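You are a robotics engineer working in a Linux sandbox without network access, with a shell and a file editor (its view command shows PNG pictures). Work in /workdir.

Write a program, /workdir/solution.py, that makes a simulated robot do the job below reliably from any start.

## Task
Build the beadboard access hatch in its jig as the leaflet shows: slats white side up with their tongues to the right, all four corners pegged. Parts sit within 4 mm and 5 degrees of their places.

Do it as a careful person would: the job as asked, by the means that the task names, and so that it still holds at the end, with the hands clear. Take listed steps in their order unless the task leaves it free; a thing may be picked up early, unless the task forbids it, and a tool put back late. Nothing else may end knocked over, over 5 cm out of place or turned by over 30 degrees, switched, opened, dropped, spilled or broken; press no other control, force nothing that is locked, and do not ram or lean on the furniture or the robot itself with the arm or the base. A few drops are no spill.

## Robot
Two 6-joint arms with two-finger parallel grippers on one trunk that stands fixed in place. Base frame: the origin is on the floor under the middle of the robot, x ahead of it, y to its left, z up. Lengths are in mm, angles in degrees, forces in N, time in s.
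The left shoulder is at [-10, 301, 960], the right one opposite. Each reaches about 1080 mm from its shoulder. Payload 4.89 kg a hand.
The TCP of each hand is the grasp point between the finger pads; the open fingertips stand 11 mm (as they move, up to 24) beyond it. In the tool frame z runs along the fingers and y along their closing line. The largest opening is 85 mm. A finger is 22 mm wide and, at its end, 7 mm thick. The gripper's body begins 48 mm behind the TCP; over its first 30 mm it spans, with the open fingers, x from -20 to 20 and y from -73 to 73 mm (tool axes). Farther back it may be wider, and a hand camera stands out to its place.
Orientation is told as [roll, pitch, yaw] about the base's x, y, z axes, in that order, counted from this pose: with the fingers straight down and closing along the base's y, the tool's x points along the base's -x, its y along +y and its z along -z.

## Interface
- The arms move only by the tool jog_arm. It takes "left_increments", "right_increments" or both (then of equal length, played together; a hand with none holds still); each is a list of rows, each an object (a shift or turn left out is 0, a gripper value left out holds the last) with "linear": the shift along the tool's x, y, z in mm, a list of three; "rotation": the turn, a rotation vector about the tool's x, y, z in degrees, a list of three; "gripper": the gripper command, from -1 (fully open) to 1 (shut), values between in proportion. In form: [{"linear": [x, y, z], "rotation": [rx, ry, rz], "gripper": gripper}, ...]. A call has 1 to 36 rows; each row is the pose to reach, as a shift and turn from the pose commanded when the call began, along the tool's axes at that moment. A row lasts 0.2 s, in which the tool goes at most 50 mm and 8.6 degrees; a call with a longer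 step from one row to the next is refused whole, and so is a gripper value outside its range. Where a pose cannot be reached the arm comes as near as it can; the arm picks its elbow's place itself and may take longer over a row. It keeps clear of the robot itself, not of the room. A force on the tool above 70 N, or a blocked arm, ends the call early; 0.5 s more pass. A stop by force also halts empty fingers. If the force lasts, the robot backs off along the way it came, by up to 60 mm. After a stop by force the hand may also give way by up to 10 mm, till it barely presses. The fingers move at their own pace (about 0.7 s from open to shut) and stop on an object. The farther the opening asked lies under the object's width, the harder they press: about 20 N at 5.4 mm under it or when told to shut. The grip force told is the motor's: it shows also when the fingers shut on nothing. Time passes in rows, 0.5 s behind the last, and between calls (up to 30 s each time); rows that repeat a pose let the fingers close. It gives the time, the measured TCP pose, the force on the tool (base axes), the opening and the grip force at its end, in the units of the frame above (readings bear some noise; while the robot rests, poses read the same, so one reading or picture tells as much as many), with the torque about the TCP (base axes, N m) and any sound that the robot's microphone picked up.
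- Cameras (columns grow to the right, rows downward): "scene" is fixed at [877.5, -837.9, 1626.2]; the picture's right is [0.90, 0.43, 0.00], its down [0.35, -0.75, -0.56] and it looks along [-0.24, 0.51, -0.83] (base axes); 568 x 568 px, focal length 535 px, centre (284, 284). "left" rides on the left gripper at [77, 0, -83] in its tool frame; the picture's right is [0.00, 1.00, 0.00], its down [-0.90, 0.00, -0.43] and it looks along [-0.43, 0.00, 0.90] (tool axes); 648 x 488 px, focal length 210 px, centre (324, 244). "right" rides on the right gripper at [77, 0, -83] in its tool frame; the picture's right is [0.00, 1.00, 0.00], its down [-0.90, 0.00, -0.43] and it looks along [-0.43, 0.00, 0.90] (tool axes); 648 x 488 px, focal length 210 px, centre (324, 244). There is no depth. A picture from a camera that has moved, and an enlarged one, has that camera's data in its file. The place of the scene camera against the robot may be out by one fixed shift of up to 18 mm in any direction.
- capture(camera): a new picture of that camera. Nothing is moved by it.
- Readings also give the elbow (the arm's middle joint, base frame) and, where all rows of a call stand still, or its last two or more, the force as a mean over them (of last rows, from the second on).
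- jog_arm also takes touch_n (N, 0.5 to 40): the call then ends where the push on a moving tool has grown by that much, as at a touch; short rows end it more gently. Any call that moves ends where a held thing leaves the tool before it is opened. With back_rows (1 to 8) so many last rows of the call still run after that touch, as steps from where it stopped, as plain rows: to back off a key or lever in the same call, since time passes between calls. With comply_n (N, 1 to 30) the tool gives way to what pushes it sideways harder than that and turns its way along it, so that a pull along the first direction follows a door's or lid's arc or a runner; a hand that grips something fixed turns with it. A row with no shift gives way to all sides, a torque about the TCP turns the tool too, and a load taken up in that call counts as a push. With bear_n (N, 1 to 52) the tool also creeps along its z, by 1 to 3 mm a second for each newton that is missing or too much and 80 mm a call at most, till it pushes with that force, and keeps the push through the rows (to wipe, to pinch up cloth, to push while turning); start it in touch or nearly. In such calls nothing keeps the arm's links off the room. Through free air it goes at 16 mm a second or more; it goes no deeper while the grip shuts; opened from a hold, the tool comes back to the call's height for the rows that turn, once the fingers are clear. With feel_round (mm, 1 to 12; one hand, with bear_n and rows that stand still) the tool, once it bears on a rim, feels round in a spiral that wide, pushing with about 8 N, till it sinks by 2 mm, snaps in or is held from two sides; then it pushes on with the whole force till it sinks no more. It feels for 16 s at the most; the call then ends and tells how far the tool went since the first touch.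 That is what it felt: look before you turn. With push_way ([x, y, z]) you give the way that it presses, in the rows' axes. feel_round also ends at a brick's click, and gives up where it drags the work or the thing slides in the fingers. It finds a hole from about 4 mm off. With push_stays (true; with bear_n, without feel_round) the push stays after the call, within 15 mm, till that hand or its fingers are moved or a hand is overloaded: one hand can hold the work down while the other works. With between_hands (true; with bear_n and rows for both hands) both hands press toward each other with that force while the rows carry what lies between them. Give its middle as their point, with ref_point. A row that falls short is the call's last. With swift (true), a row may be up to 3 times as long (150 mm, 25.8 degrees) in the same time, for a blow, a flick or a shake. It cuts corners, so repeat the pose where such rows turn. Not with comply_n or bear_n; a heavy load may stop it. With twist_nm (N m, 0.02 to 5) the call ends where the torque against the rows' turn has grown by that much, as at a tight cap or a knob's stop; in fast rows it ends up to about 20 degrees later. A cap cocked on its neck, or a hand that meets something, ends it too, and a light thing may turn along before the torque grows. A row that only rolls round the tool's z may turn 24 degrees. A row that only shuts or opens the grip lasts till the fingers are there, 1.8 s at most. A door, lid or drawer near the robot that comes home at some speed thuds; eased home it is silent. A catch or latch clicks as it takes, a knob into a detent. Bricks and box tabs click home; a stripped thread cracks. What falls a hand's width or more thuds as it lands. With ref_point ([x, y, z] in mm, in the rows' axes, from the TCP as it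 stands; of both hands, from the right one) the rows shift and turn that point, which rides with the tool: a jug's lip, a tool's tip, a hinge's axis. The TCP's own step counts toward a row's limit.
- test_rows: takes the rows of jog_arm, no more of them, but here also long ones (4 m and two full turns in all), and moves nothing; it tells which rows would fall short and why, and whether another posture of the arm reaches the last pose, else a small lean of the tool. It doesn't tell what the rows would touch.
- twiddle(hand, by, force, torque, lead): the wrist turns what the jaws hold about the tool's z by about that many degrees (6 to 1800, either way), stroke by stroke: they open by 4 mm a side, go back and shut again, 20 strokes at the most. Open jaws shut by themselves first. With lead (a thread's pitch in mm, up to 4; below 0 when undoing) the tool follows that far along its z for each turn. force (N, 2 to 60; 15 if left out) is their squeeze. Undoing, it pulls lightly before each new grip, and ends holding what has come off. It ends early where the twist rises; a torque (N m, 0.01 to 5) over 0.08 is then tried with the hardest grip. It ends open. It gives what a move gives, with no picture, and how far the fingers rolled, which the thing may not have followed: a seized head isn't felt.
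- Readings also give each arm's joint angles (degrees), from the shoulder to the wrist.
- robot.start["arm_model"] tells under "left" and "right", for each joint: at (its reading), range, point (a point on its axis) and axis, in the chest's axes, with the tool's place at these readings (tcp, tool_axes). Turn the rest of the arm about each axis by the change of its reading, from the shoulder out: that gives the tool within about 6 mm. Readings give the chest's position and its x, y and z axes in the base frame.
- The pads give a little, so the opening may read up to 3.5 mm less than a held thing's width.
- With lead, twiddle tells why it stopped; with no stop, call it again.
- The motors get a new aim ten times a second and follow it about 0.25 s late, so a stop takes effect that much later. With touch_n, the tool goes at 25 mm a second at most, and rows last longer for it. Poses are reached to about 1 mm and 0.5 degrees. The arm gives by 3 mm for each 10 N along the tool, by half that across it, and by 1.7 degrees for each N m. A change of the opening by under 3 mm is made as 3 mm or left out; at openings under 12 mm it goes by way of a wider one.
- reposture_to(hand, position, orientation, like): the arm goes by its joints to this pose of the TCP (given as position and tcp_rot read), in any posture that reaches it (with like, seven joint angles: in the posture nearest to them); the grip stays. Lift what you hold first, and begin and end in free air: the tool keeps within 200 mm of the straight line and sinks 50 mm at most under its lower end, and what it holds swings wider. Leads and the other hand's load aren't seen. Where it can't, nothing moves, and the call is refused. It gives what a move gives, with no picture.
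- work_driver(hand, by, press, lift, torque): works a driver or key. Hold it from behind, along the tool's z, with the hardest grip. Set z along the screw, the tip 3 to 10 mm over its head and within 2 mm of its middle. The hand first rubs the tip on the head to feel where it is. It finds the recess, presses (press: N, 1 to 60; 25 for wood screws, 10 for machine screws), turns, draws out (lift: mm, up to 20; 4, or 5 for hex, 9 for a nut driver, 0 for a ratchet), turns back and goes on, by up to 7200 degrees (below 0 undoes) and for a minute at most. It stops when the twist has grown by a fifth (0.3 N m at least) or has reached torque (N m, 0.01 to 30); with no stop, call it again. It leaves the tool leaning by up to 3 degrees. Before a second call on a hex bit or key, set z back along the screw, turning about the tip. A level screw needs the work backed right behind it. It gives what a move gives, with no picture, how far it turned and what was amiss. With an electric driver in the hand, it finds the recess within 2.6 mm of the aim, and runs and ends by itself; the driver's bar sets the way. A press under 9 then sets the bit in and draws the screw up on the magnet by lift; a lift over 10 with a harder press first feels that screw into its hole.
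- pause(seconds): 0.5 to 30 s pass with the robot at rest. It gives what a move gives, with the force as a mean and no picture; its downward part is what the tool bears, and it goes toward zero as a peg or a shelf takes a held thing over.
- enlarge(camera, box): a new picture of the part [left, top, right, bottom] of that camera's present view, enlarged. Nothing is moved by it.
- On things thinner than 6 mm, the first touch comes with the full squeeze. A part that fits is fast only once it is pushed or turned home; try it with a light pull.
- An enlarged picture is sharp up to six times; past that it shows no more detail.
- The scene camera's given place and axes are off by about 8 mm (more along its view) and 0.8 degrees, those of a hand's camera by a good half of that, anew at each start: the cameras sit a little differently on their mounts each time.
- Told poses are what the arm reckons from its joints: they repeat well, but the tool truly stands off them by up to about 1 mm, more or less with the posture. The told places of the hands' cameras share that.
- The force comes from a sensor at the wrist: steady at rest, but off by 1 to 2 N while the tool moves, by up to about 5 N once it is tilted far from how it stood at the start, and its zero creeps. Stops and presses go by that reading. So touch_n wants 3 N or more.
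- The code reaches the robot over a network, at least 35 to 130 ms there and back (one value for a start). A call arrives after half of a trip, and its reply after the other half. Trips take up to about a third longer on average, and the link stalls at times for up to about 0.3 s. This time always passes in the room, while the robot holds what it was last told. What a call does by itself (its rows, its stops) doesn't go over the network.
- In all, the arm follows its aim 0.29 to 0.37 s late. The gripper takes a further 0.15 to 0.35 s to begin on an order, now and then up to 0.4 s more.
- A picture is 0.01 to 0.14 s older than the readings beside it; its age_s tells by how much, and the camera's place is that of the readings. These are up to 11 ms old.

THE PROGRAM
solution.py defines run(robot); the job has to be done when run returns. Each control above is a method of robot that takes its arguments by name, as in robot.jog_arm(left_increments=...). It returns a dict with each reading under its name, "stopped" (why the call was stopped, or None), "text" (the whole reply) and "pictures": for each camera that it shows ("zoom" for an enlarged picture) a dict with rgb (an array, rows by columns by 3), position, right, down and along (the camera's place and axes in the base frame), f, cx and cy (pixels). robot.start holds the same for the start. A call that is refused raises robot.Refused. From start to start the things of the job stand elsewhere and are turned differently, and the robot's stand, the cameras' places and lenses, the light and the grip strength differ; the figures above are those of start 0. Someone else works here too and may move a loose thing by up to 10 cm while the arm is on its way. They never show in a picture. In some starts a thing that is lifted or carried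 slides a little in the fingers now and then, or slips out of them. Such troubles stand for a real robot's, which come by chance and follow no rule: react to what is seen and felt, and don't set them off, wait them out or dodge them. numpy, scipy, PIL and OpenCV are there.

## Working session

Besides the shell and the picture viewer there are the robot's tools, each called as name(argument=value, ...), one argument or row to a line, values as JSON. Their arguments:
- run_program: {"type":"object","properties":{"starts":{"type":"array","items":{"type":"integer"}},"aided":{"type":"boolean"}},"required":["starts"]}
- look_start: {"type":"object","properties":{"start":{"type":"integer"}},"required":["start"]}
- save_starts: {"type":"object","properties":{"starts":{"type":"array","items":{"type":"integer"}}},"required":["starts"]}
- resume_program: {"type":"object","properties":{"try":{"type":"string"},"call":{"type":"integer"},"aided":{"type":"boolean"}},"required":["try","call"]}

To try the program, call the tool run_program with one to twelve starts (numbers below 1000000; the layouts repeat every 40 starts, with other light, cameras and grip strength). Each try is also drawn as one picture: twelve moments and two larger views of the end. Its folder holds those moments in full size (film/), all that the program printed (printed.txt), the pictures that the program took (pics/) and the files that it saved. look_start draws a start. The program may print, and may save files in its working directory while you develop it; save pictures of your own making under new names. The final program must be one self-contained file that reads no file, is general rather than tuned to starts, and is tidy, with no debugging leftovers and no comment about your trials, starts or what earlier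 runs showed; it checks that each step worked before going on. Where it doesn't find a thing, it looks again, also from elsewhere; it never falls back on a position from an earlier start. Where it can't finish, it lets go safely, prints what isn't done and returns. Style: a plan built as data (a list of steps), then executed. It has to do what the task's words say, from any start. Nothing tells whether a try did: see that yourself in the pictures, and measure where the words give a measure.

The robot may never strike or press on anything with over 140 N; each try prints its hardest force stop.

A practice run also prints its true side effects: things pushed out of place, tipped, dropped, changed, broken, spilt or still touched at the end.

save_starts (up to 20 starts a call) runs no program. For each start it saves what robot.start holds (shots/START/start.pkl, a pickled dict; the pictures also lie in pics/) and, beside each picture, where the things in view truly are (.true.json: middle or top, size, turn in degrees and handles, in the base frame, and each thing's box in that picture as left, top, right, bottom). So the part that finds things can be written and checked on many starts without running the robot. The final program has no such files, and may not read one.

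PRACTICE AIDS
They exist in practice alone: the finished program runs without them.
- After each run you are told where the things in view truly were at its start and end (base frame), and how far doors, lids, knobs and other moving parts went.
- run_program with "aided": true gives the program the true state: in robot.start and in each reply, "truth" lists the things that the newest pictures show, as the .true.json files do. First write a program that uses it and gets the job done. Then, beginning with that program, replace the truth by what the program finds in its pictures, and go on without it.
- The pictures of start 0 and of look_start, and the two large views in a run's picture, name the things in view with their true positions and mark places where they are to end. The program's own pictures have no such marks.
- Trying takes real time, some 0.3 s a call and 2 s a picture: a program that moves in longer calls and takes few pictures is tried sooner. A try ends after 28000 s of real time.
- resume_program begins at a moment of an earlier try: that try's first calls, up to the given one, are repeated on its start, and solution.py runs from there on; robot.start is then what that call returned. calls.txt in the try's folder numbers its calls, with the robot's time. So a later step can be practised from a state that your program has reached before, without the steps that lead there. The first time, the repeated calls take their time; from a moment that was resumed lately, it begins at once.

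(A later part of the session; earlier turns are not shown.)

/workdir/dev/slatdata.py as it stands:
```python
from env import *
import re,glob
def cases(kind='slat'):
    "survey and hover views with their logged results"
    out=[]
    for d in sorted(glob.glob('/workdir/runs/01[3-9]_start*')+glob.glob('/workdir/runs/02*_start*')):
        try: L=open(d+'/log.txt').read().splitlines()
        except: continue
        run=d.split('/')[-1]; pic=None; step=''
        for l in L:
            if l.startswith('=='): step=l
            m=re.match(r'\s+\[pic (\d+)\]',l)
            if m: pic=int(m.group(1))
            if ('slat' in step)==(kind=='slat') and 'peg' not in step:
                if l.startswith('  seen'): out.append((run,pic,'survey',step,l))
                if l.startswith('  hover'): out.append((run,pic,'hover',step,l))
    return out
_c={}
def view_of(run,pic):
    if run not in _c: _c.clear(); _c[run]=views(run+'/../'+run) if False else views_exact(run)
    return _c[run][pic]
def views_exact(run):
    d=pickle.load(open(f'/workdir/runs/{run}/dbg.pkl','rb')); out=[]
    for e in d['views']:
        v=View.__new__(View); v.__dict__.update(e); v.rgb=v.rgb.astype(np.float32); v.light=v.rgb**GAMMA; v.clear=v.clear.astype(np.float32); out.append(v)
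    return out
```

```bash
cd /workdir; cat src/f_hand.py src/e_grips.py
```

```text
# ---------------------------------------------------------------- seeing and handling

SKY = 41.0        # above this height the hand and its load clear the hatch and its seated pegs
OVER_PEGS = 62.0  # and above this one, a peg that is not yet pressed home
SHUT = 0.0


class Hand:
    """The working arm with its camera: looks, takes, carries and lets go."""

    def __init__(self, robot):
        self.robot, self.arm = robot, Arm(robot, "right")
        self.mount = np.eye(4)              # how the camera truly sits
        self.lens = self.floor_red = None
        self.load = self.held = None        # the kind of thing in the fingers, and its pose in the tool's frame
        self.asked = SHUT                   # the opening asked for to squeeze it

    @property
    def carried(self):
        return self.arm.pose @ self.held

    def holds(self):
        return self.load is not None and self.arm.gap > self.asked + 3

    def picture(self):
        picture = self.robot.capture(camera="right")["pictures"]["right"]
        view = View(picture, self.arm.pose, self.arm.gap, self.arm.frame, self.mount)
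        self.lens = view, inverse(view.tool) @ view.camera
        DBG.view(view)
        return view

    def close_up(self, point, radius):
        """An enlarged picture of what lies within a radius of the point."""
        view, seat = self.lens
        camera = self.arm.pose @ seat
        height, width = view.clear.shape
        half = np.clip(radius * view.f / apply(inverse(camera), point)[2], height / 12, height / 2)
        half = np.array([half * width / height, half])
        middle = np.clip(view.project(point, camera), half, [width, height] - half)
        box = [int(round(v)) for v in (*middle - half, *middle + half)]
        picture = self.robot.enlarge(camera="right", box=box)["pictures"]["zoom"]
        view = View(picture, self.arm.pose, self.arm.gap, self.arm.frame, self.mount)
        DBG.view(view)
        return view

    def aloft(self, tool):
        """The same pose, raised if need be till the hand and its load pass over everything."""
        points = hand_points(15)
        if self.load is not None:
            points = np.vstack([points, self.load.box(self.held)])
        return raised(tool, max(0.0, SKY - apply(tool, points)[:, 2].min()))

    def travel(self, target, gap=None):
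        """Goes up, over and down to the target. The hand turns upright and well in front of the leaflet."""
        arm, way = self.arm, []
        if apart(arm.aim, target)[1] > 10 or np.linalg.norm((target - arm.aim)[:2, 3]) > 15:
            way = [self.aloft(arm.aim), self.aloft(target)]
        if abs(arm.yaw_of(target) - arm.yaw_of(arm.aim)) > 30:
            way[1:1] = [self.aloft(hand_at(min(T[0, 3], 300), min(T[1, 3], 10), T[2, 3], arm.yaw_of(T))) for T in way]
        way = [T for T, after in zip(way, way[1:] + [target]) if max(apart(T, after)) > 0.5]
        arm.fly(*way, target, gap=gap)

    def look(self, pose, gap=85):
        self.travel(pose, gap)
        return self.picture()

    def find_jig(self):
        """Finds the jig, and with it how the camera sits; from then on the arm works in the jig's frame."""
        arm = self.arm
        arm.work_in(inverse(arm.frame))
        arm.fly(at_height(arm.aim, max(1060.0, arm.aim[2, 3])))
        for x, y, yaw in ((620, -200, 0), (700, -350, 45), (560, -120, 90), (720, -260, 0)):
            arm.fly(hand_at(x, y, 1060, yaw))
            jig = jig_in(self.picture(), 752.0)
            if jig is not None:
                break
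        else:
            raise Trouble("the jig was not found")
        arm.work_in(jig)
        poses = hand_at(140, 0, 150), hand_at(125, -60, 120, -90, 25), hand_at(50, 0, 120, 180, 25), hand_at(125, 30, 130, 90)
        views = [self.look(pose) for pose in poses]

        def calibrate(pose, height_spread, reaches):
            for view in views:
                view.camera = view.told
            numbers, support = fit(JIG, views, lambda n: pose @ shift(*n[:3]) @ turn(z=n[3]),
                                   (20, 20, height_spread, 3, 6, 6, 6, 1, 1, 1), reaches, lambda n: nudge(n[4:]))
            log("  calib", numbers, support)
            if support < 0.6:
                raise Trouble("the jig's edges were not clear")
            return pose @ shift(*numbers[:3]) @ turn(z=numbers[3]), nudge(numbers[4:])

        jig, self.mount = calibrate(np.eye(4), 10, (14, 8, 4, 3, 2, 1.5))
        on_plate = jig @ hand_at(150, 0, PLATE_TOP + tip_length(SHUT), 90)
        self.travel(raised(on_plate, 8), SHUT)
        if not arm.touches(raised(on_plate, -6), pace=1.5):
            raise Trouble("the jig's plate was not felt")
        log("  plate felt", arm.pose[2, 3] - on_plate[2, 3], arm.force)
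        jig = raised(jig, arm.pose[2, 3] - on_plate[2, 3])
        arm.fly(raised(arm.aim, 40))
        jig, self.mount = calibrate(jig, 0.1, (10, 6, 4, 3, 2, 1.5))
        self.floor_red = floor_redness(views, jig)
        arm.work_in(jig)

    def take(self, shape, pose, tool, opening, asked):
        """Comes down round a thing from just over it, shuts the fingers and lifts it."""
        arm = self.arm
        if arm.touches(tool, 5.0, 3.0) and arm.pose[2, 3] > tool[2, 3] + 1.5:
            log("  met", arm.pose[2, 3] - tool[2, 3], arm.stopped)
            raise Missed(f"the fingers met something beside the {shape.name}")
        arm.open_to(asked)
        self.load, self.held, self.asked = shape, inverse(arm.pose) @ pose, asked
        log("  grip", arm.gap, arm.squeeze, arm.force, six(inverse(tool) @ arm.pose))
        if not self.holds() or arm.gap > opening - 1.5:
            self.let_go(opening)
            raise Missed(f"the fingers did not get the {shape.name}")
        arm.fly(raised(arm.aim, 30), pace=15.0)

    def let_go(self, gap):
        self.arm.open_to(gap)
        self.load = None
        self.arm.move(self.arm.aim @ shift(z=-25))

    def put_down(self, pose):
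        """Sets the load down in this pose and lets go; tells whether the place was free."""
        tool = pose @ inverse(self.held)
        self.travel(self.aloft(tool))
        self.arm.touches(raised(tool, -8), 4.0, 4.0)
        log("  put down", pose[:3, 3], self.arm.pose[2, 3] - tool[2, 3])
        if self.arm.pose[2, 3] > tool[2, 3] + (18 if self.load is PEG else 8):
            return False
        self.let_go(self.arm.gap + (20 if self.load is not PEG and on_edge(self.held) else 9))
        return True

    def gets_at(self, shape, pose, yaw):
        """Whether the arm reaches a board with the hand at this yaw to it."""
        tools = (tool_on(shape, pose, Grip(yaw, along, 0)) for along in (-15, 15))
        return all(self.arm.reaches(raised(tool, height)) for tool in tools for height in (0, 60))

    def within_reach(self, shape, pose):
        return self.gets_at(shape, pose, 0) or self.gets_at(shape, pose, 180)

    def draw_nearer(self, shape, pose):
        """Draws a board that is too far off to grip toward the bench's front."""
        way = next((way for way in range(20, 240, 20) if self.within_reach(shape, shift(y=15 - way) @ pose)), 120)
        self.draw(shape, pose, (0, -way))

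    def draw(self, shape, pose, way):
        """Sets two fingertips lightly on a board and draws it along."""
        arm = self.arm
        along = (heading(pose) + 90) % 180 - 90
        leaning = (along - 90, 46) if abs(along) < 25 else (-90, 14)
        stances = [(along + 90, 46, 0), (along - 90, 46, 0), *((*leaning, lean) for lean in range(20, 51, 5)), (-110, 14, 50)]
        for yaw, opening, lean in stances:
            tool = hand_at(*apply(pose, (0, 0, shape.size[2])), yaw, lean) @ shift(11 * (lean > 0), 0, -tip_length(opening))
            if arm.reaches(tool) and arm.reaches(self.aloft(tool)) and arm.reaches(shift(*way) @ tool):
                break
        else:
            raise Trouble(f"the {shape.name} is out of reach")
        self.travel(raised(tool, 18), opening)
        if not arm.touches(raised(tool, -20), 4.0):
            raise Trouble(f"the {shape.name} is not where it was seen")
        log("  drawing", lean, yaw, way, arm.pose[2, 3] - tool[2, 3], arm.force)
        arm.move(raised(arm.aim, -1.5))
        log("    pressed", arm.pose[2, 3] - tool[2, 3], arm.force)
        arm.touches(shift(*way) @ arm.aim, 15.0, 5.0)
        log("    drawn", (arm.pose - tool)[:3, 3], arm.force, arm.stopped)
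        arm.fly(self.aloft(arm.aim))

    def take_board(self, shape, pose, yaw, obstacles, again):
        """Takes a board with the hand at this yaw to it; gives where it lay. One that is missed `again` is drawn aside."""
        for _ in range(3):
            merit, grip = best_grip(shape, pose, yaw, obstacles)
            view = self.look(raised(tool_on(shape, pose, grip), 52), shape.size[1] + 12)
            kind, seen, *quality = read_board(view, like(shape), pose, (8, 5, 5, 6, 6, 5), (9, 5, 3, 2, 1.5)) or (None, pose)
            log("  hover", kind and kind.name, six(inverse(pose) @ seen), "z %.1f slope %.1f" % (seen[2, 3], slope(seen)), *quality, merit, tuple(grip), six(pose))
            mistaken = kind is None or kind is not shape and not on_edge(seen)
            if mistaken or distance_to(obstacles, shape.middle(seen)[None]) < -1:
                raise Trouble(f"the {shape.name} is not where it was seen")
            settled = max(apart(pose, seen)) < 8
            pose = levelled(seen) if slope(seen) < 2.5 else seen
            if settled:
                break
        else:
            raise Trouble(f"the {shape.name} could not be made out")
        tool, width = tool_on(shape, pose, grip), shape.width(pose)
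        self.arm.fly(raised(tool, shape.box(pose)[:, 2].max() + 5 - tool[2, 3] + tip_length(width)), gap=width + grip.room)
        try:
            self.take(shape, pose, tool, width + grip.room, width - 12)
        except Missed:
            if again:
                self.arm.fly(self.aloft(self.arm.aim))
                self.draw(shape, pose, way_clear(view, shape, pose, obstacles))
            raise
        return pose

    def see_board(self):
        """Looks how the board sits in the fingers now."""
        view = self.picture()
        fits = (refine(self.load.outline, [view], self.carried @ turn(y=pitch), (8, 1, 3, 1.5, 6, 1), (9, 5, 3, 2, 1.5))
                for pitch in (0, -10, 10))
        pose, support = next((found for found in fits if found[1] > 0.6), (None, 0))
        if pose is None or not self.holds():
            raise Trouble(f"the {self.load.name} is not in the fingers as it should be")
        log("  in hand", six(inverse(self.carried) @ pose), support, "gap", self.arm.gap)
        self.held = inverse(view.tool) @ pose

    def regrip(self, height):
        """Lets go of the board, which lies on the jig's floor, and takes it anew with the fingertips at this height."""
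        arm, width = self.arm, self.load.size[1]
        pose = at_height(levelled(self.carried), 0.0)
        arm.open_to(width + 6)
        arm.move(hand_at(*arm.pose[:2, 3], height + tip_length(width), heading(arm.pose @ FINGERS_DOWN)))
        arm.open_to(self.asked)
        self.held = inverse(arm.pose) @ pose
        self.see_board()

    def slant_at(self, x, y):
        """The least lean toward the robot with which the hand works at this place."""
        return next((lean for lean in (0, -9, -18) if self.arm.reaches(
            hand_at(x, y, OVER_PEGS, 90, lean) @ shift(z=-tip_length(SHUT)))), -24)

    def pointing(self, point, radius):
        """The tool's pose in which the shut fingertips rest on a flat spot of this radius."""
        lean = self.slant_at(*point[:2])
        return raised(hand_at(*point, 90, lean), -radius * np.radians(lean)) @ shift(z=-tip_length(SHUT))

    def push(self, tips, way, force):
        """Pushes with the shut fingers, whose tips come down at the given point; gives where they stop."""
        arm = self.arm
        tool = self.pointing(tips, 11.0)
        self.travel(raised(tool, OVER_PEGS - tips[2]), SHUT)
        arm.fly(raised(tool, HATCH_TOP + 5 - tips[2]))
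        if arm.touches(tool, 5.0, 4.0):
            raise Trouble("the fingers met something on their way down")
        arm.touches(shift(*way) @ tool, force)
        end = apply(arm.pose, (0, 0, tip_length(SHUT)))
        log("  push", end, arm.force, bool(arm.stopped))
        back = shift(*-4 * np.divide(way, np.linalg.norm(way))) @ arm.aim
        arm.move(back, raised(back, OVER_PEGS - tips[2]))
        return end

    def find_peg(self, near):
        """The pose of the peg near this point, from two close views."""
        over = hand_at(near[0], near[1], max(near[2], 8.0) + 58, 90 if near[1] < 20 else 0)
        views = []
        for pose in (over @ shift(x=-CAMERA_ON_TOOL[0]), over):
            self.travel(pose, 60)
            views.append(self.close_up(near, 38))
        pose = read_peg(views, near, self.floor_red)
        if pose is None:
            raise Trouble("the peg is not where it was seen")
        return pose

    def see_peg(self, view, felt):
        """Looks how the peg sits in the fingers now. One view leaves open how far it is from the camera:
        unless its height was just felt, it is taken to have slid along its axis rather than across."""
        across, axis = np.array([0.0, 1.0, 0.0]), self.held[:3, 2] * [1, 0, 1]
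        axis /= np.linalg.norm(axis)
        start = shift(self.held[0, 3], 0, self.held[2, 3])
        start[:3, :3] = np.transpose([np.cross(across, axis), across, axis])
        spread = (2.5, 0.7, 0.3, 1.5, 8, 0) if felt else (0.6, 0.7, 4, 1.5, 8, 0)
        fits = [refine(PEG, [view], view.tool @ start @ shift(z=-slid) @ turn(y=pitch), spread, (5, 4, 3, 2, 1.2))
                for slid in ((0,) if felt else (0, 5)) for pitch in (0, -14, 14)]
        pose, support = max(fits, key=lambda found: round(found[1], 1))
        log("  peg in hand", six(inverse(view.tool @ start) @ pose), support, self.arm.gap, np.array([f[1] for f in fits]))
        if not self.holds():
            raise Trouble("the peg is no longer in the fingers")
        self.held = inverse(view.tool) @ pose if support > 0.5 else start
# ---------------------------------------------------------------- room for the hand

def hand_points(gap):
    """Points on the fingers, gripper, camera and wrist, in the tool's frame."""
    tip, half = tip_length(gap), gap / 2
    fingers = [box_corners(np.linspace(-11, 11, 5), side * np.array([half, half + 7.3 + 0.1 * up]), (tip - up,))
               for side in (-1, 1) for up in (0, 4, 9, 16, 26)]
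    knuckles = box_corners((-14, 0, 14), np.linspace(-half - 27, half + 27, 8), (tip - 38,))
    body = box_corners((-38, 0, 38), (-62, -30, 0, 30, 62), (-65, -110))
    camera = CAMERA_ON_TOOL + box_corners((-24, 0, 24), (-24, 0, 24), (-24, 12))
    wrist = box_corners((-60, 0, 60), (-60, 0, 60), (-190, -280))
    return np.vstack([*fingers, knuckles, body, camera, wrist])


def solid(xs, ys, zs, pose=np.eye(4)):
    """An obstacle: a box, as the pose of its middle and its half sizes."""
    return pose @ shift(*np.mean([xs, ys, zs], 1)), np.diff([xs, ys, zs])[:, 0] / 2


def solid_of(shape, pose):
    corners = shape.box(np.eye(4))
    return solid(*np.transpose([corners.min(0), corners.max(0)]), pose)


LEAFLET = solid((-260, 300), (0, 200), (0, 330), shift(0, 137, BENCH) @ turn(x=-33))
FIXTURES = [
    solid((-900, 900), (-900, 900), (-99, BENCH)),
    solid((-18, BASE_END), (-BASE_Y, BASE_Y), (-99, 0)),
    solid(PLATE_X, (-PLATE_Y, PLATE_Y), (-99, PLATE_TOP)),
    solid((-18, 0), (-BASE_Y, BASE_Y), (-99, FENCE_TOP)),
    solid((-18, FENCE_END), (-BASE_Y, -FENCE_Y), (-99, FENCE_TOP)),
    solid((-18, FENCE_END), (FENCE_Y, BASE_Y), (-99, FENCE_TOP)),
    LEAFLET,
]


def distance_to(obstacles, points):
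    """The least distance between the obstacles and these points; below zero, one is inside."""
    least = np.inf
    for pose, half in obstacles:
        beyond = np.abs((points - pose[:3, 3]) @ pose[:3, :3]) - half
        least = min(least, (np.linalg.norm(beyond.clip(0), axis=1) + beyond.max(1).clip(None, 0)).min())
    return least


def clearance(tool, gap, obstacles):
    return distance_to(obstacles, apply(tool, hand_points(gap)))


Grip = namedtuple("Grip", "yaw along room")


def tool_on(shape, pose, grip):
    """The tool's pose for a grip across a board: the closing line level, the fingertips at its grip height."""
    _, width, height = shape.size
    tips = shape.grip_height - height / 2 - width / 2 * abs(np.sin(np.radians(roll(pose))))
    middle = pose @ shift(z=height / 2) @ turn(x=-roll(pose))
    return middle @ hand_at(grip.along, 0, (9.0 if on_edge(pose) else tips) + tip_length(shape.width(pose)), grip.yaw)


def best_grip(shape, pose, yaw, obstacles):
    """The grip near a board's middle that leaves the fingers most room, with its merit."""
    def merit(grip):
        room = clearance(tool_on(shape, pose, grip), shape.width(pose) + grip.room, obstacles)
        return min(room, 3.0) + grip.room / 10 - abs(grip.along) / 30

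    grips = [Grip(yaw, along, room) for along in (0, -15, 15, -30, 30) for room in (9, 5)]
    return max((merit(grip), grip) for grip in grips)


def way_clear(view, shape, pose, obstacles):
    """The way to draw a board aside: off what it leans on, away from other things and from the bench's edge."""
    def merit(side, brightness):
        xs = np.linspace(-0.5, 0.5, 9) * shape.size[0]
        ahead = apply(at_height(levelled(pose), shape.middle(pose)[2]), box_corners(xs, side * np.arange(30, 55, 12), (0,)))
        hindered = distance_to(obstacles, ahead) < 0 or ahead[:, 1].mean() < BENCH_EDGE
        return -5 * hindered - side * roll(pose) / 10 - np.nan_to_num(brightness) / 100

    return 24 * max(zip((-1, 1), shape.beside(view, pose)), key=lambda option: merit(*option))[0] * pose[:2, 1]


def head_grips(pose, slant):
    """Ways to hold a peg so that it can then be set upright into a hole, as (tool pose, width held, drawback).

    A `slant` below zero is the lean that the hand needs at that hole.
    """
    head, axis = pose[:3, 3], pose[:3, 2]
    tilt = np.degrees(np.arccos(axis[2]))
    if tilt == 0:
        return [(hand_at(*head, yaw, slant) @ shift(z=depth - tip_length(15)), 15, abs(yaw - 90) / 300 + (9 - depth) / 6)
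                for yaw in range(-45, 181, 15) for depth in (9.0, 6.0, 3.0)]
    grips = []
    for (yaw, sign), lean in itertools.product(((0, 1), (180, -1)), range(-30, 56, 3)):
        yaw += np.degrees(np.arctan2(axis[1], axis[0]))
        angle = lean - sign * tilt
        for aside in (0.0, 3.0, 6.0) if -43 < angle < (slant or 43) else ():
            tool = hand_at(*head, yaw, lean) @ shift(np.sign(lean) * aside, 0, 3 + abs(angle) / 40 - tip_length(15))
            grips.append((tool, 15, abs(angle) / 40 + aside / 5 + abs(lean) / 100))
    return grips


def rough_grips(pose):
    """Ways to hold a peg just to lay it down elsewhere, as (tool pose, width held, drawback)."""
    points = apply(pose, np.vstack([PEG.head, rings(*((4, z) for z in np.linspace(PEG.tip, -4, 12)))]))
    grips = []
    for yaw, aside, depth in itertools.product(range(-45, 135, 9), (0, -4, 4, -7, 7), (3.0, 5.5)):
        tool = hand_at(*pose[:3, 3], yaw) @ shift(aside, 0, depth - tip_length(15))
        x, y, z = apply(inverse(tool), points).T
        ys = y[(np.abs(x) < 11.5) & (z < tip_length(15) + 1)]
        skew = abs(tool[:3, 1] @ pose[:3, 2])
        drawback = 3 * skew * np.sqrt(1 - min(skew, 1) ** 2) + skew + abs(aside) / 7 + (5.5 - depth) / 5
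        grips.append((tool @ shift(y=(ys.min() + ys.max()) / 2), np.ptp(ys), drawback))
    return grips


def roomiest(grips, obstacles):
    """Of these grips, the best that leaves the hand room: its tool pose, opening and clearance."""
    options = [(tool, width + room, clearance(tool, width + room, obstacles), drawback - room / 15)
               for tool, width, drawback in grips for room in (4, 7, 12)]
    return max(options, key=lambda o: min(o[2], 3.0) + 3 * min(o[2] - 1, 0) - o[3], default=(None, 0, -np.inf))[:3]


def upright(held, tip, yaw):
    """The tool's pose, at this yaw, that holds the peg upright with its tip at a point."""
    axis = FINGERS_DOWN[:3, :3] @ held[:3, 2]
    righting = np.cross(axis, [0, 0, 1])
    righting *= np.degrees(np.arccos(axis[2].clip(-1, 1))) / (np.linalg.norm(righting) + 1e-9)
    tool = turn(z=yaw) @ turn(*righting) @ FINGERS_DOWN
    return shift(*tip - apply(tool @ held, [0, 0, PEG.tip])) @ tool
```

```bash
cd /workdir; cat src/a_geometry.py src/b_arm.py src/c_view.py; cat dev/mk.py
```

```text
# ---------------------------------------------------------------- geometry
# A pose is a 4 x 4 matrix; lengths are in mm and angles in degrees.

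FINGERS_DOWN = np.diag([-1.0, 1.0, -1.0, 1.0])


def shift(x=0.0, y=0.0, z=0.0):
    T = np.eye(4)
    T[:3, 3] = x, y, z
    return T


def turn(x=0.0, y=0.0, z=0.0):
    """The pose turned by a rotation vector."""
    T = np.eye(4)
    T[:3, :3] = cv2.Rodrigues(np.radians([x, y, z]).astype(float))[0]
    return T


def nudge(six):
    return shift(*six[:3]) @ turn(*six[3:])


def inverse(T):
    return np.linalg.inv(T)


def apply(T, points):
    return np.asarray(points, float) @ T[:3, :3].T + T[:3, 3]


def rotation_of(T):
    return Rotation.from_matrix(T[:3, :3]).as_rotvec(degrees=True)


def apart(A, B):
    """Distance and angle between two poses."""
    D = inverse(A) @ B
    return np.linalg.norm(D[:3, 3]), np.linalg.norm(rotation_of(D))


def heading(T):
    return np.degrees(np.arctan2(T[1, 0] - T[0, 1], T[0, 0] + T[1, 1]))


def slope(T):
    return np.degrees(np.arccos(min(1.0, abs(T[2, 2]))))


def roll(T):
    """How far a pose is turned about its own x axis out of level."""
    return np.degrees(np.arctan2(T[2, 1], T[2, 2]))


def on_edge(T):
    return abs(T[2, 1]) > 0.85


def levelled(T):
    return shift(*T[:3, 3]) @ turn(z=heading(T))


def raised(T, height):
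    return shift(z=height) @ T


def at_height(T, z):
    return raised(T, z - T[2, 3])


def hand_at(x, y, z, yaw=0.0, lean=0.0):
    """A tool pose; at yaw 0 the camera is on the -x side, and a positive lean lifts it."""
    return shift(x, y, z) @ turn(z=yaw) @ turn(y=lean) @ FINGERS_DOWN


def box_corners(x, y, z):
    return np.array([[a, b, c] for a in x for b in y for c in z], float)
# ---------------------------------------------------------------- the arm

class Trouble(Exception):
    """A step did not work out."""


class Missed(Trouble):
    """The fingers did not get hold of a thing."""


class Jammed(Trouble):
    """The jig did not take a board."""


def tip_length(gap):
    """How far the fingertips stand beyond the TCP at this opening."""
    return np.interp(gap, [0, 15, 30, 47, 55, 65, 85], [24.1, 24.5, 23.7, 21.7, 20.3, 17.9, 11.2])


class Arm:
    """One arm. Its poses and forces are told in `frame`, which is at first the base frame."""

    def __init__(self, robot, side):
        self.robot, self.side = robot, side
        self.model = robot.start["arm_model"][side]
        self.frame = np.eye(4)
        self.chest = shift(*robot.start["chest position"])
        self.chest[:3, :3] = np.transpose(robot.start["chest axes"])
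        self.read(robot.start)
        self.aim, self.readings = self.pose, 1

    def work_in(self, frame):
        """Goes over to another frame, given in the present one."""
        self.frame = self.frame @ frame
        self.chest, self.pose, self.aim = (inverse(frame) @ T for T in (self.chest, self.pose, self.aim))

    def read(self, reply):
        side = self.side
        pose = shift(*reply[side + "_position"])
        pose[:3, :3] = Rotation.from_euler("xyz", reply[side + "_tcp_rot"], degrees=True).as_matrix()
        self.pose = inverse(self.frame) @ pose @ FINGERS_DOWN
        self.force = (reply.get(side + "_mean force") or reply[side + "_wrist_force"]) @ self.frame[:3, :3]
        self.moment = reply[side + "_moment"] @ self.frame[:3, :3]
        self.gap, self.squeeze = reply[side + "_finger_gap"], reply[side + "_finger_force"]
        self.stopped = reply["stopped"]

    def forward(self, joints):
        """The tool's pose at these joint angles, and its Jacobian."""
        T, lines = self.chest, []
        for angle, point, axis in zip(joints - self.model["at"], self.model["point"], self.model["axis"]):
            lines.append((apply(T, point), T[:3, :3] @ axis))
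            T = T @ shift(*point) @ turn(*np.multiply(axis, angle)) @ shift(*np.negative(point))
        tool = shift(*self.model["tcp"])
        tool[:3, :3] = np.transpose(self.model["tool_axes"])
        T = T @ tool
        points, axes = np.array(lines).transpose(1, 0, 2)
        return T, np.hstack([np.radians(np.cross(axes, T[:3, 3] - points)), axes]).T

    def reaches(self, target):
        """Whether the arm gets there with a bent elbow and its joints well within their ranges."""
        joints = np.array(self.model["at"], float)
        for _ in range(40):
            T, J = self.forward(joints)
            miss = np.r_[target[:3, 3] - T[:3, 3], rotation_of(target @ inverse(T))]
            if np.abs(miss).max() < 0.3:
                break
            step = np.linalg.solve(J.T @ J + 0.002 * np.eye(len(joints)), J.T @ miss)
            joints += step * min(1.0, 25 / np.abs(step).max())
            joints[3] = max(joints[3], 8.0)
        else:
            return False
        joints[-1] = (joints[-1] + 180) % 360 - 180
        low, high = np.transpose(self.model["range"])
        inside = (joints > low + 6) & (joints < high - 6) | (low == high)
        return bool(inside.all() and joints[3] > 16 and 30 < joints[5] < 150)

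    def yaw_of(self, T):
        """The tool's yaw, counted so that the wrist does not pass its end stop."""
        x, y = T[:2, 3] - apply(self.chest, self.model["point"][0])[:2]
        middle = np.degrees(np.arctan2(y, x) - np.arcsin(min(1.0, 134 / np.hypot(x, y))))
        return (heading(T @ FINGERS_DOWN) - middle + 180) % 360 - 180 + middle

    def between(self, A, B, pace):
        """Poses on the straight way from A to B, at most `pace` mm and 8 degrees apart."""
        yaws = self.yaw_of(A), self.yaw_of(B)
        leans = [turn(z=-yaw) @ shift(*-T[:3, 3]) @ T for yaw, T in zip(yaws, (A, B))]
        lean = rotation_of(inverse(leans[0]) @ leans[1])
        way = B[:3, 3] - A[:3, 3]
        count = int(max(np.linalg.norm(way) / pace, (abs(yaws[1] - yaws[0]) + np.linalg.norm(lean)) / 8)) + 1
        return [shift(*A[:3, 3] + s * way) @ turn(z=yaws[0] + s * (yaws[1] - yaws[0])) @ leans[0] @ turn(*s * lean)
                for s in np.arange(1, count + 1) / count]

    def jog(self, poses, gap=None, **options):
        """One call through these poses; tells whether it ran to its end.

        Rows count from the commanded pose, which the readings show only roughly, so it is tracked as `aim`.
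        """
        rows = []
        for T in poses:
            step = inverse(self.aim) @ T
            rows.append({"linear": step[:3, 3].tolist(), "rotation": rotation_of(step).tolist()})
            if gap is not None:
                rows[-1]["gripper"] = float(np.clip(1 - gap / 42.5, -1, 1))
        self.read(self.robot.jog_arm(**{self.side + "_increments": rows}, **options))
        start, self.aim = self.aim, poses[-1]
        if self.stopped and "touch_n" in options:
            way = (self.aim - start)[:3, 3]
            self.aim = shift(*way * (way @ (self.pose - self.aim)[:3, 3]) / (way @ way + 1e-9)) @ self.aim
            self.readings = min(self.readings, 2)
        distance, angle = apart(self.pose, self.aim)
        astray = distance > 1.5 or angle > 0.9 if self.stopped else distance > 8 or angle > 4
        if astray or "bear_n" in options or self.stopped and "touch_n" not in options:
            self.aim, self.readings = self.pose, 1
        return not self.stopped

    def move(self, *targets, pace=45.0, gap=None, **options):
        """Goes straight from target to target; tells whether it arrived without a stop."""
        poses = [self.aim]
        for target in targets:
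            poses += self.between(poses[-1], target, pace)
        poses = poses[1:] + poses[-1:]
        while len(poses) > 36:
            if not self.jog(poses[:30], gap, **options):
                return False
            poses = poses[30:]
        return self.jog(poses, gap, **options)

    def fly(self, *targets, **options):
        """A move through free air, after which the reading also corrects the tracked aim."""
        if not self.move(*targets, **options):
            raise Trouble("the hand was stopped on its way: " + str(self.stopped))
        self.readings = min(self.readings + 1, 6)
        miss = inverse(self.aim) @ self.pose
        self.aim = self.aim @ nudge(np.r_[miss[:3, 3], rotation_of(miss)] / self.readings)

    def touches(self, target, force=4.0, pace=2.0):
        """Goes slowly and straight toward the target; tells whether it met something first."""
        return not self.move(target, pace=pace, touch_n=force)

    def line_up(self, target, exact=(1,), free=(1, 0, 0), offsets=(0.0, 0.8, -0.8, 1.6)):
        """Goes to the target. As the arm moves in small jumps, it tries places along the `free` way
        till the `exact` coordinates are right."""
        for offset in offsets:
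            self.fly(shift(*np.multiply(free, offset)) @ target)
            if np.linalg.norm((self.pose - target)[exact, 3]) < 0.4 * len(exact) ** 0.7:
                break
        if np.linalg.norm((self.pose - target)[exact, 3]) > 4:
            raise Trouble("the arm does not reach the place")

    def open_to(self, gap):
        self.jog([self.aim] * 3, gap)
# ---------------------------------------------------------------- pictures

BRIGHT = np.array([1.0, 1.0, 1.0]) / 3
BLUE = np.array([-1.0, 0.0, 1.0])
RED = np.array([1.5, -2.0, 0.0])
GAMMA = 2.2
CAMERA_ON_TOOL = np.array([77.0, 0.0, -83.0])


class View:
    """A picture of the hand's camera, with the camera's pose and what the fingers hide."""

    def __init__(self, picture, tool, gap, frame=np.eye(4), mount=np.eye(4)):
        self.rgb = np.asarray(picture["rgb"], np.float32)
        self.light = self.rgb ** GAMMA
        self.f, self.centre = picture["f"], np.array([picture["cx"], picture["cy"]])
        self.told = shift(*apply(tool, CAMERA_ON_TOOL))
        self.told[:3, :3] = frame[:3, :3].T @ np.transpose([picture["right"], picture["down"], picture["along"]])
        self.tool, self.camera = tool, self.told @ mount
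        self.clear = np.ones(self.rgb.shape[:2], np.float32)
        self.clear[[0, -1], :] = self.clear[:, [0, -1]] = 0
        tip, half = tip_length(gap), gap / 2
        for side in (-1, 1):
            pad = box_corners((-12, 12.5), (side * (half - 1), side * (half + 10)), (tip - 40, tip + 1))
            knuckle = box_corners((-14, 15), (side * (half - 1), side * (half + 27)), (tip - 50, tip - 33))
            root = box_corners((-20, 21), (side * 3, side * 76), (-68, -62))
            self.hide(apply(tool, pad))
            self.hide(apply(tool, np.vstack([knuckle, root])))
        self.hide(apply(tool, box_corners((-20, 20), (-76, 76), (-68, -50))))

    def hide(self, corners):
        hull = cv2.convexHull(np.round(self.project(corners)).clip(-9999, 9999).astype(np.int32))
        cv2.fillConvexPoly(self.clear, hull, 0.0)

    def without(self, boxes):
        """The same view with what these boxes cover left out."""
        view = copy.copy(self)
        view.clear = self.clear.copy()
        for corners in boxes:
            view.hide(corners)
        return view

    def project(self, points, camera=None):
        camera = self.camera if camera is None else camera
        q = (np.asarray(points, float) - camera[:3, 3]) @ camera[:3, :3]
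        return q[..., :2] / np.maximum(q[..., 2:], 1e-3) * self.f + self.centre

    def on_level(self, pixel, z):
        """Where the ray of a pixel meets the height z."""
        ray = self.camera[:3, :3] @ np.r_[(np.asarray(pixel) - self.centre) / self.f, 1.0]
        return self.camera[:3, 3] + ray * (z - self.camera[2, 3]) / min(ray[2], -0.05)

    def frames(self, points):
        """Whether all these points lie within the picture."""
        pixels = self.project(points)
        return bool(((pixels > 0) & (pixels < self.clear.shape[::-1])).all())

    def read(self, layer, pixels):
        grid = (pixels - 0.5).clip(-9, 9999).astype(np.float32)
        grid = grid.reshape(-1, pixels.shape[-2], 2)
        values = cv2.remap(layer, grid[..., 0], grid[..., 1], cv2.INTER_LINEAR)
        return values.reshape(pixels.shape[:-1] + layer.shape[2:])

    def colours(self, points):
        """The colours at these points, and which of them are in sight."""
        pixels = self.project(points)
        return self.read(self.rgb, pixels), self.read(self.clear, pixels) > 0.99


class Outline:
    """Points along a thing's edges, each with the colour that drops across it outward."""

    def __init__(self):
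        self.rows = []

    def line(self, a, b, profile, colour=BRIGHT, spacing=4.0):
        """An edge with the thing on its left; the outermost (offset, z) of the profile is what shows."""
        a, b = np.array(a, float), np.array(b, float)
        length = np.linalg.norm(b - a)
        along = (b - a) / length
        out = np.array([along[1], -along[0]])
        profile = (list(profile) * 3)[:3]
        for s in np.linspace(2.5, length - 2.5, max(2, int(length / spacing))):
            choices = [[*a + along * s + out * offset, z] for offset, z in profile]
            self.rows.append((choices, [*along, 0], [*out, 0], colour, False))
        return self

    def polygon(self, corners, profile, colour=BRIGHT, spacing=4.0):
        for a, b in zip(corners, corners[1:] + corners[:1]):
            self.line(a, b, profile, colour, spacing)
        return self

    def hole(self, centre, radius, colour=BRIGHT, count=16):
        for angle in np.linspace(0, 2 * np.pi, count, endpoint=False):
            out = -np.array([np.cos(angle), np.sin(angle), 0])
            self.rows.append(([centre - radius * out] * 3, [-out[1], out[0], 0], out, colour, True))
        return self

    def done(self):
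        self.choices, self.along, self.out, self.colour, self.small = (np.array(c) for c in zip(*self.rows))
        return self

    def facing(self, view, pose, reach):
        """The edge points as the view has them: place on the thing, outward direction in the picture, colour."""
        pixels = view.project(apply(pose, self.choices))
        along = view.project(apply(pose, self.choices[:, 0] + self.along)) - pixels[:, 0]
        out = view.project(apply(pose, self.choices[:, 0] + self.out)) - pixels[:, 0]
        normal = along[:, ::-1] * [1, -1] / (np.linalg.norm(along, axis=1, keepdims=True) + 1e-9)
        normal *= np.sign((normal * out).sum(1, keepdims=True))
        outermost = np.einsum("nkc,nc->nk", pixels, normal).argmax(1)
        use = ~self.small | (reach <= 3.0)
        return self.choices[np.arange(len(normal)), outermost][use], normal[use], self.colour[use]


class Silhouette:
    """The outer edge of a thing made of convex bodies, each given by its corners; it serves as an Outline."""

    def __init__(self, bodies, colour, count, margin=0.0):
        self.bodies, self.colour = bodies, colour
        self.count, self.margin = count, margin  # points on each body; their least distance from another, as a share

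    def hulls(self, view, pose):
        for points in self.bodies:
            pixels = view.project(apply(pose, points)).astype(np.float32)
            order = cv2.convexHull(pixels, returnPoints=False)[:, 0]
            yield points[order], pixels[order]

    def facing(self, view, pose, reach):
        hulls, places, normals = list(self.hulls(view, pose)), [], []
        for points, pixels in hulls:
            sides = np.roll(pixels, -1, 0) - pixels
            lengths = np.linalg.norm(sides, axis=1) + 1e-6
            way = np.r_[0, np.cumsum(lengths)]
            at = np.linspace(0, way[-1], self.count, endpoint=False)
            k = np.searchsorted(way, at, "right") - 1
            part = ((at - way[k]) / lengths[k])[:, None]
            others = [other for _, other in hulls if other is not pixels]
            free = [all(cv2.pointPolygonTest(other, pixel, True) < 0.01 - self.margin * way[-1] for other in others)
                    for pixel in (pixels[k] + part * sides[k]).tolist()]
            places.append((points[k] + part * (np.roll(points, -1, 0) - points)[k])[free])
            normals.append((sides[k, ::-1] * [1, -1] / lengths[k, None])[free])
        places = np.vstack(places)
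        return places, np.vstack(normals), np.tile(self.colour, (len(places), 1))


def edges_near(view, outline, pose, reach):
    """Looks across the outline for its edges, up to `reach` mm either way.

    Gives the points on the thing, the directions, the pixels found, the strengths and the pixels per mm.
    """
    points, normal, colour = outline.facing(view, pose, reach)
    scale = view.f / max(40.0, (inverse(view.camera) @ pose)[2, 3])
    span = int(2 * max(1.5, reach * scale))
    width = min(max(2, span // 2), 8)
    span += width + 1
    offsets = np.arange(-span, span + 1) / 2
    pixels = view.project(apply(pose, points))
    across = pixels[:, None] + offsets[None, :, None] * normal[:, None]
    clear = sliding_window_view(view.read(view.clear, across), 2 * width + 1, axis=1).min(2) > 0.99
    seen = clear[:, np.abs(offsets[width:-width]) <= 1].all(1)
    points, normal, colour, pixels, across, clear = (a[seen] for a in (points, normal, colour, pixels, across, clear))
    if not len(points):
        return points, normal, pixels, np.zeros(0), scale
    beside = normal[:, None, ::-1] * [1, -1]
    linear = reach <= 3 and colour.min() > 0  # in linear light, blur does not move a bright thing's edge
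    colours = sum(view.read(view.light if linear else view.rgb, across + s * beside) for s in (-1, 0, 1)) / 3
    if linear:
        colours /= GAMMA * (colours.mean((1, 2), keepdims=True) + 200) ** (1 - 1 / GAMMA)
    levels = np.einsum("nkc,nc->nk", colours, colour)
    kernel = np.sign(np.arange(width, -width - 1, -1)) / width
    drop = sliding_window_view(levels, len(kernel), axis=1) @ kernel * clear
    offsets = offsets[width:-width]
    best = (drop * np.exp(-0.5 * (offsets / offsets[-1]) ** 2)).argmax(1).clip(1, len(offsets) - 2)
    rows = np.arange(len(best))
    before, peak, after = (drop[rows, best + k] for k in (-1, 0, 1))
    fine = ((before - after) / np.minimum(before - 2 * peak + after, -1e-6) / 4).clip(-0.5, 0.5)
    return points, normal, pixels + (offsets[best] + fine)[:, None] * normal, peak, scale


def fit(outline, views, place, spread, reaches, mount=None):
    """Fits numbers, each expected within its `spread` of zero, so that the outline lies on the pictures' edges.

    `place` makes the thing's pose from the numbers and `mount` the camera's seat, if that is sought too.
    Gives the numbers and the share of the edge points in sight that lie on an edge.
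    """
    spread = np.array(spread, float)
    numbers, support = np.zeros(len(spread)), 0.0
    for reach in reaches:
        found = [edges_near(view, outline, place(numbers), reach) for view in views]
        strengths = np.concatenate([f[3] for f in found])
        if len(strengths) < 12:
            return numbers, 0.0
        usual = max(8.0, np.percentile(strengths, 70))
        weights = (strengths / (0.5 * usual)).clip(0, 1)

        def misses(values):
            pose, parts = place(values), []
            for view, (points, normal, pixels, _, _) in zip(views, found):
                camera = view.told @ mount(values) if mount else None
                parts.append(((view.project(apply(pose, points), camera) - pixels) * normal).sum(1))
            return np.concatenate(parts)

        tolerance = max(0.3, 0.2 * reach * found[0][4])
        for widen in (3.0, 1.5, 1.0, 1.0):
            miss = misses(numbers)
            J = np.transpose([(misses(numbers + step) - miss) / 0.01 for step in 0.01 * np.eye(len(spread))])
            trust = weights / (1 + (miss / (widen * tolerance)) ** 2) ** 2 / (3 * tolerance) ** 2
            numbers -= np.linalg.solve(J.T @ (J * trust[:, None]) + np.diag(spread ** -2),
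                                       J.T @ (trust * miss) + numbers / spread ** 2)
        if mount:
            for view in views:
                view.camera = view.told @ mount(numbers)
        near = np.abs(misses(numbers)) < max(0.7, 0.6 * found[0][4])
        support = np.mean(near & (strengths > max(5.0, 0.2 * usual)))
    return numbers, support


def refine(outline, views, pose, spread, reaches):
    """The pose with which the outline fits the pictures best, and how well it does."""
    numbers, support = fit(outline, views, lambda six: pose @ nudge(six), np.maximum(spread, 1e-3), reaches)
    return pose @ nudge(numbers), support


def best_places(view, layer, z, pattern, yaws, allowed, apart_by, count):
    """Slides and turns a pattern over one layer of a picture, laid out on the level z; gives the best poses.

    The pattern makes a score from `mean(xs, ys)`, the layer's mean over a rectangle in the thing's frame.
    """
    height = view.camera[2, 3] - z
    cell, middle = max(1.5, height / 130), view.on_level(view.centre - [0, 0.25 * view.f], z)
    steps = np.arange(-1.5 * height, 1.5 * height, cell)
    grid = np.dstack([*np.meshgrid(steps, steps), np.zeros((len(steps),) * 2)])
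    layer = np.dstack([layer * view.clear, view.clear]).astype(np.float32)
    peaks = []
    for yaw in yaws:
        points = apply(shift(*middle) @ turn(z=yaw), grid)
        flat = view.read(layer, view.project(points))

        def mean(xs, ys):
            size = [max(1, round((b - a) / cell)) for a, b in (xs, ys)]
            moved = np.float32([[1, 0, -np.mean(xs) / cell], [0, 1, -np.mean(ys) / cell]])
            sums = cv2.warpAffine(cv2.blur(flat, size), moved, flat.shape[1::-1])
            return np.where(sums[..., 1] > 0.25, sums[..., 0] / (sums[..., 1] + 1e-6), np.nan)

        score = np.nan_to_num(pattern(mean)) * allowed(points[..., 0], points[..., 1])
        score = score.astype(np.float32)
        tops = (score > 0) & (score == cv2.dilate(score, np.ones((11, 11))))
        peaks += [(value, yaw, point) for value, point in zip(score[tops], points[tops])]
    poses = []
    for _, yaw, point in sorted(peaks, key=lambda peak: -peak[0])[:40 * len(yaws)]:
        if len(poses) < count and not any((np.abs(apply(inverse(T), point)[:2]) < apart_by).all() for T in poses):
            poses.append(shift(*point) @ turn(z=yaw))
    return poses


def anywhere(x, y):
    return np.ones(np.shape(x), bool)


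def within(x, y, xs, ys):
    return (x > xs[0]) & (x < xs[1]) & (y > ys[0]) & (y < ys[1])
import sys,glob,re,ast
mode=sys.argv[1] if len(sys.argv)>1 else ''
src="\n\n".join(open(f).read() for f in sorted(glob.glob('/workdir/src/[a-z]_*.py')))
if mode=='final':
    src="".join(l for l in src.splitlines(True) if not re.match(r'\s*(log\(|DBG\.)',l))
    out=open('/workdir/dev/final_head.py').read()+"\n"+src
else:
    out=open('/workdir/dev/head.py').read()+"\n\n"+src
    if mode.startswith('inject'): out+="\nINJECT_PEGS = %s\nINJECT_EDGE = %s\n"%(mode=='injectpegs',mode=='injectedge')+open('/workdir/dev/inject.py').read()
ast.parse(out); open('/workdir/solution.py','w').write(out); print(len(out.splitlines()),'lines')
```

```bash
cd /workdir; grep -h TROUBLE runs/020_*/log.txt | cut -c1-170; cat dev/s.sh; cat dev/t_drop.py; cat dev/drops.py; cat dev/head.py
```

```text
  TROUBLE the slat is not where it was seen [ 496.58 -242.25   71.48] 59.10
  TROUBLE the slat is not where it was seen [ 495.73 -242.4    71.28] 59.10
  TROUBLE the slat is not where it was seen [232.23 -79.99 139.18] 59.10
  TROUBLE the slat is not where it was seen [ 585.61 -254.7    58.88] 58.80
  TROUBLE the slat is not where it was seen [230.39 -90.26 110.98] 58.80
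  TROUBLE the slat is not where it was seen [228.33 -89.78 109.38] 58.80
  TROUBLE the stile is not where it was seen [255.69  13.63  73.98] 57.10
  TROUBLE the stile is not where it was seen [253.84  14.75  75.08] 57.10
  TROUBLE the stile is not where it was seen [254.22  10.73  75.28] 57.10
  TROUBLE the fingers met something beside the rail [-210.77    5.29   31.98] 54.40
  TROUBLE the hand was stopped on its way: stopped in row 7 (right hand): the held thing left the tool; the commanded pose is now the measured one [ 293.49 -107.53   65.5
  TROUBLE the stile is not where it was seen [255.41  15.08  76.18] 56.80
  TROUBLE the stile is not where it was seen [256.12  14.23  75.78] 57.20
  TROUBLE the stile is not where it was seen [254.21  13.88  75.88] 57.20
  TROUBLE the stile is not where it was seen [-122.72 -173.24   75.33] 57.20
  TROUBLE something lies in the way in the jig [449.38 -70.41  38.93] 44.00
  TROUBLE the hand was stopped on its way: stopped in row 4 (right hand): the held thing left the tool; the commanded pose is now the measured one [240.01  -1.3   52.23] 
  TROUBLE the stile is not where it was seen [251.   -13.92  75.33] 56.80
  TROUBLE the stile is not where it was seen [221.33  -6.61  96.43] 56.80
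  TROUBLE the hand was stopped on its way: stopped in row 4 (right hand): the held thing left the tool; the commanded pose is now the measured one [-74.72 -36.25  76.7 ] 
  TROUBLE the stile is not where it was seen [253.62 -13.12  76.31] 57.10
  TROUBLE the stile is not where it was seen [253.33 -14.53  75.31] 57.10
  TROUBLE the stile is not where it was seen [253.26 -14.18  75.61] 57.10
  TROUBLE the stile is not where it was seen [251.71  15.27  75.19] 57.20
  TROUBLE the stile is not where it was seen [253.47  15.05  75.09] 57.20
  TROUBLE the stile is not where it was seen [253.27   0.49  75.69] 57.20
#!/bin/bash
# dev/s.sh RUN 'step regex' [width]: one step's log, a line for each picture
awk -v pat="$2" '/^==/{p=($0~pat)} p' /workdir/runs/$1/log.txt | grep -v 'shows' | sed 's/   \[pic \([0-9]*\)\]/P\1/; s/  */ /g; s/stopped in row.*//' | tr '\n' '|' | sed 's/|P/\nP/g; s/|==/\n==/g' | cut -c1-${3:-200}; echo
from drops import *
import sys, multiprocessing as mp
BLOCKPOSE=shift(125,-174,-12)
def job_for(v,setbacks=1):
    j=Job.__new__(Job); j.built={k:(SH.get(n,PEG),p) for k,(n,p) in enumerate(v.built)}; j.setbacks=setbacks; j.blocks=[(BLOCK,BLOCKPOSE)]; return j
def work(cases):
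  out=[]
  for run,pic,step,l,drop in cases:
    v=view_of(run,pic); shape=shape_of(step); t=time.time()
    T=[b for b in true_boards(run,v) if b[0] in like(shape)]
    R=job_for(v).loose_boards(v,shape)
    R=[(r[0],r[1]) for r in R]
    def same(r,b):
        c=apply(r[1],(0,0,r[0].size[2]/2)); return r[0].name.split()[0]==b[0].name and np.linalg.norm(c-b[1])<12 and abs((heading(r[1])-b[2]+90)%180-90)<6
    cand=[b for b in T if b[0] is shape]
    target=min(cand,key=lambda b:np.linalg.norm((b[1]-v.left_at[:3,3])[:2])) if cand and v.left_at is not None else None
    ok=target is not None and any(same(r,target) for r in R)
    false=[(r[0].name,*r[1][:3,3].round().tolist(),round(heading(r[1])),round(slope(r[1]))) for r in R if not any(same(r,b) for b in T)]
    out.append((ok,len(false),time.time()-t,'' if ok and not false else '%s %d %s %s false %s'%(run,pic,'ok' if ok else 'MISS',target and (target[0].name,target[1].round().tolist(),round(target[2]),target[3]),false)))
  return out
if __name__=='__main__':
    E=[e for e in events(sys.argv[1]) if e[4] and e[3].startswith('  seen')]
    runs=sorted({e[0] for e in E})
    with mp.Pool(2) as p: R=sum(p.map(work,[[e for e in E if e[0]==r] for r in runs],1),[])
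    for r in R:
        if r[3]: print(r[3])
    print(len(R),'found',sum(r[0] for r in R),'false',sum(r[1] for r in R),'time %.1f'%np.mean([r[2] for r in R]))
from slatdata import *
NAMES={'grooved stile':STILE,'tenoned rail':RAIL,'beadboard slat':SLAT}
SH={'stile':STILE,'rail':RAIL,'slat':SLAT}
_f={}
def frame_of(run):
    if run not in _f: _f[run]=pickle.load(open(f'/workdir/runs/{run}/dbg.pkl','rb'))['frame']
    return _f[run]
def true_boards(run,v):
    "loose boards: (shape, middle in jig frame, heading of long axis mod 180, tilt)"
    F=inverse(frame_of(run)); out=[]
    T=v.truth['things'] if isinstance(v.truth,dict) else v.truth
    for t in T or []:
        if t['name'] in NAMES:
            c=apply(F,t['centre']); yaw=t['yaw']+heading(F)+(90 if t['size'][0]<t['size'][1] else 0)
            s=NAMES[t['name']]
            if not any(n==s.name and np.linalg.norm(apply(p,(0,0,s.size[2]/2))-c)<8 for n,p in v.built): out.append((s,c,yaw%180,t['tilt']))
    return out
def events(pattern):
    "(run, pic, step, line, after a drop?)"
    out=[]
    for d in sorted(glob.glob(f'/workdir/runs/{pattern}_start*')):
        run=d.split('/')[-1]; pic=None; step=''; drop=False
        for l in open(d+'/log.txt').read().splitlines():
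            if l.startswith('=='): step=l; drop=False
            m=re.match(r'\s+\[pic (\d+)\]',l)
            if m: pic=int(m.group(1))
            if 'INJECTED' in l or 'left the tool' in l: drop=True
            if l.startswith('  seen') or l.startswith('  hover'):
                out.append((run,pic,step,l,drop)); drop=False
    return out
def shape_of(step): return SLAT if 'slat into' in step else RAIL if 'rail' in step else STILE
import copy
import itertools
from collections import namedtuple
import pickle
import cv2
import numpy as np
from numpy.lib.stride_tricks import sliding_window_view
from scipy.spatial.transform import Rotation
np.set_printoptions(precision=2, suppress=True, linewidth=200)
class DBG:
    views, lines = [], []
    def view(v):
        DBG.views.append(dict(rgb=v.rgb.astype(np.uint8), f=v.f, centre=v.centre, told=v.told, tool=v.tool, camera=v.camera, clear=v.clear.astype(np.uint8)))
        log("   [pic %d]" % (len(DBG.views) - 1))
    def save(job):
        pickle.dump(dict(views=DBG.views, frame=job.arm.frame, mount=job.hand.mount), open("dbg.pkl", "wb"))
        open("log.txt", "w").write("\n".join(DBG.lines) + "\n")
        DBG.views.clear(); DBG.lines.clear()
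def log(*a): DBG.lines.append(" ".join("%.2f" % x if isinstance(x, float) else str(x) for x in a))
def six(T): return np.r_[T[:3, 3], rotation_of(T)]
```

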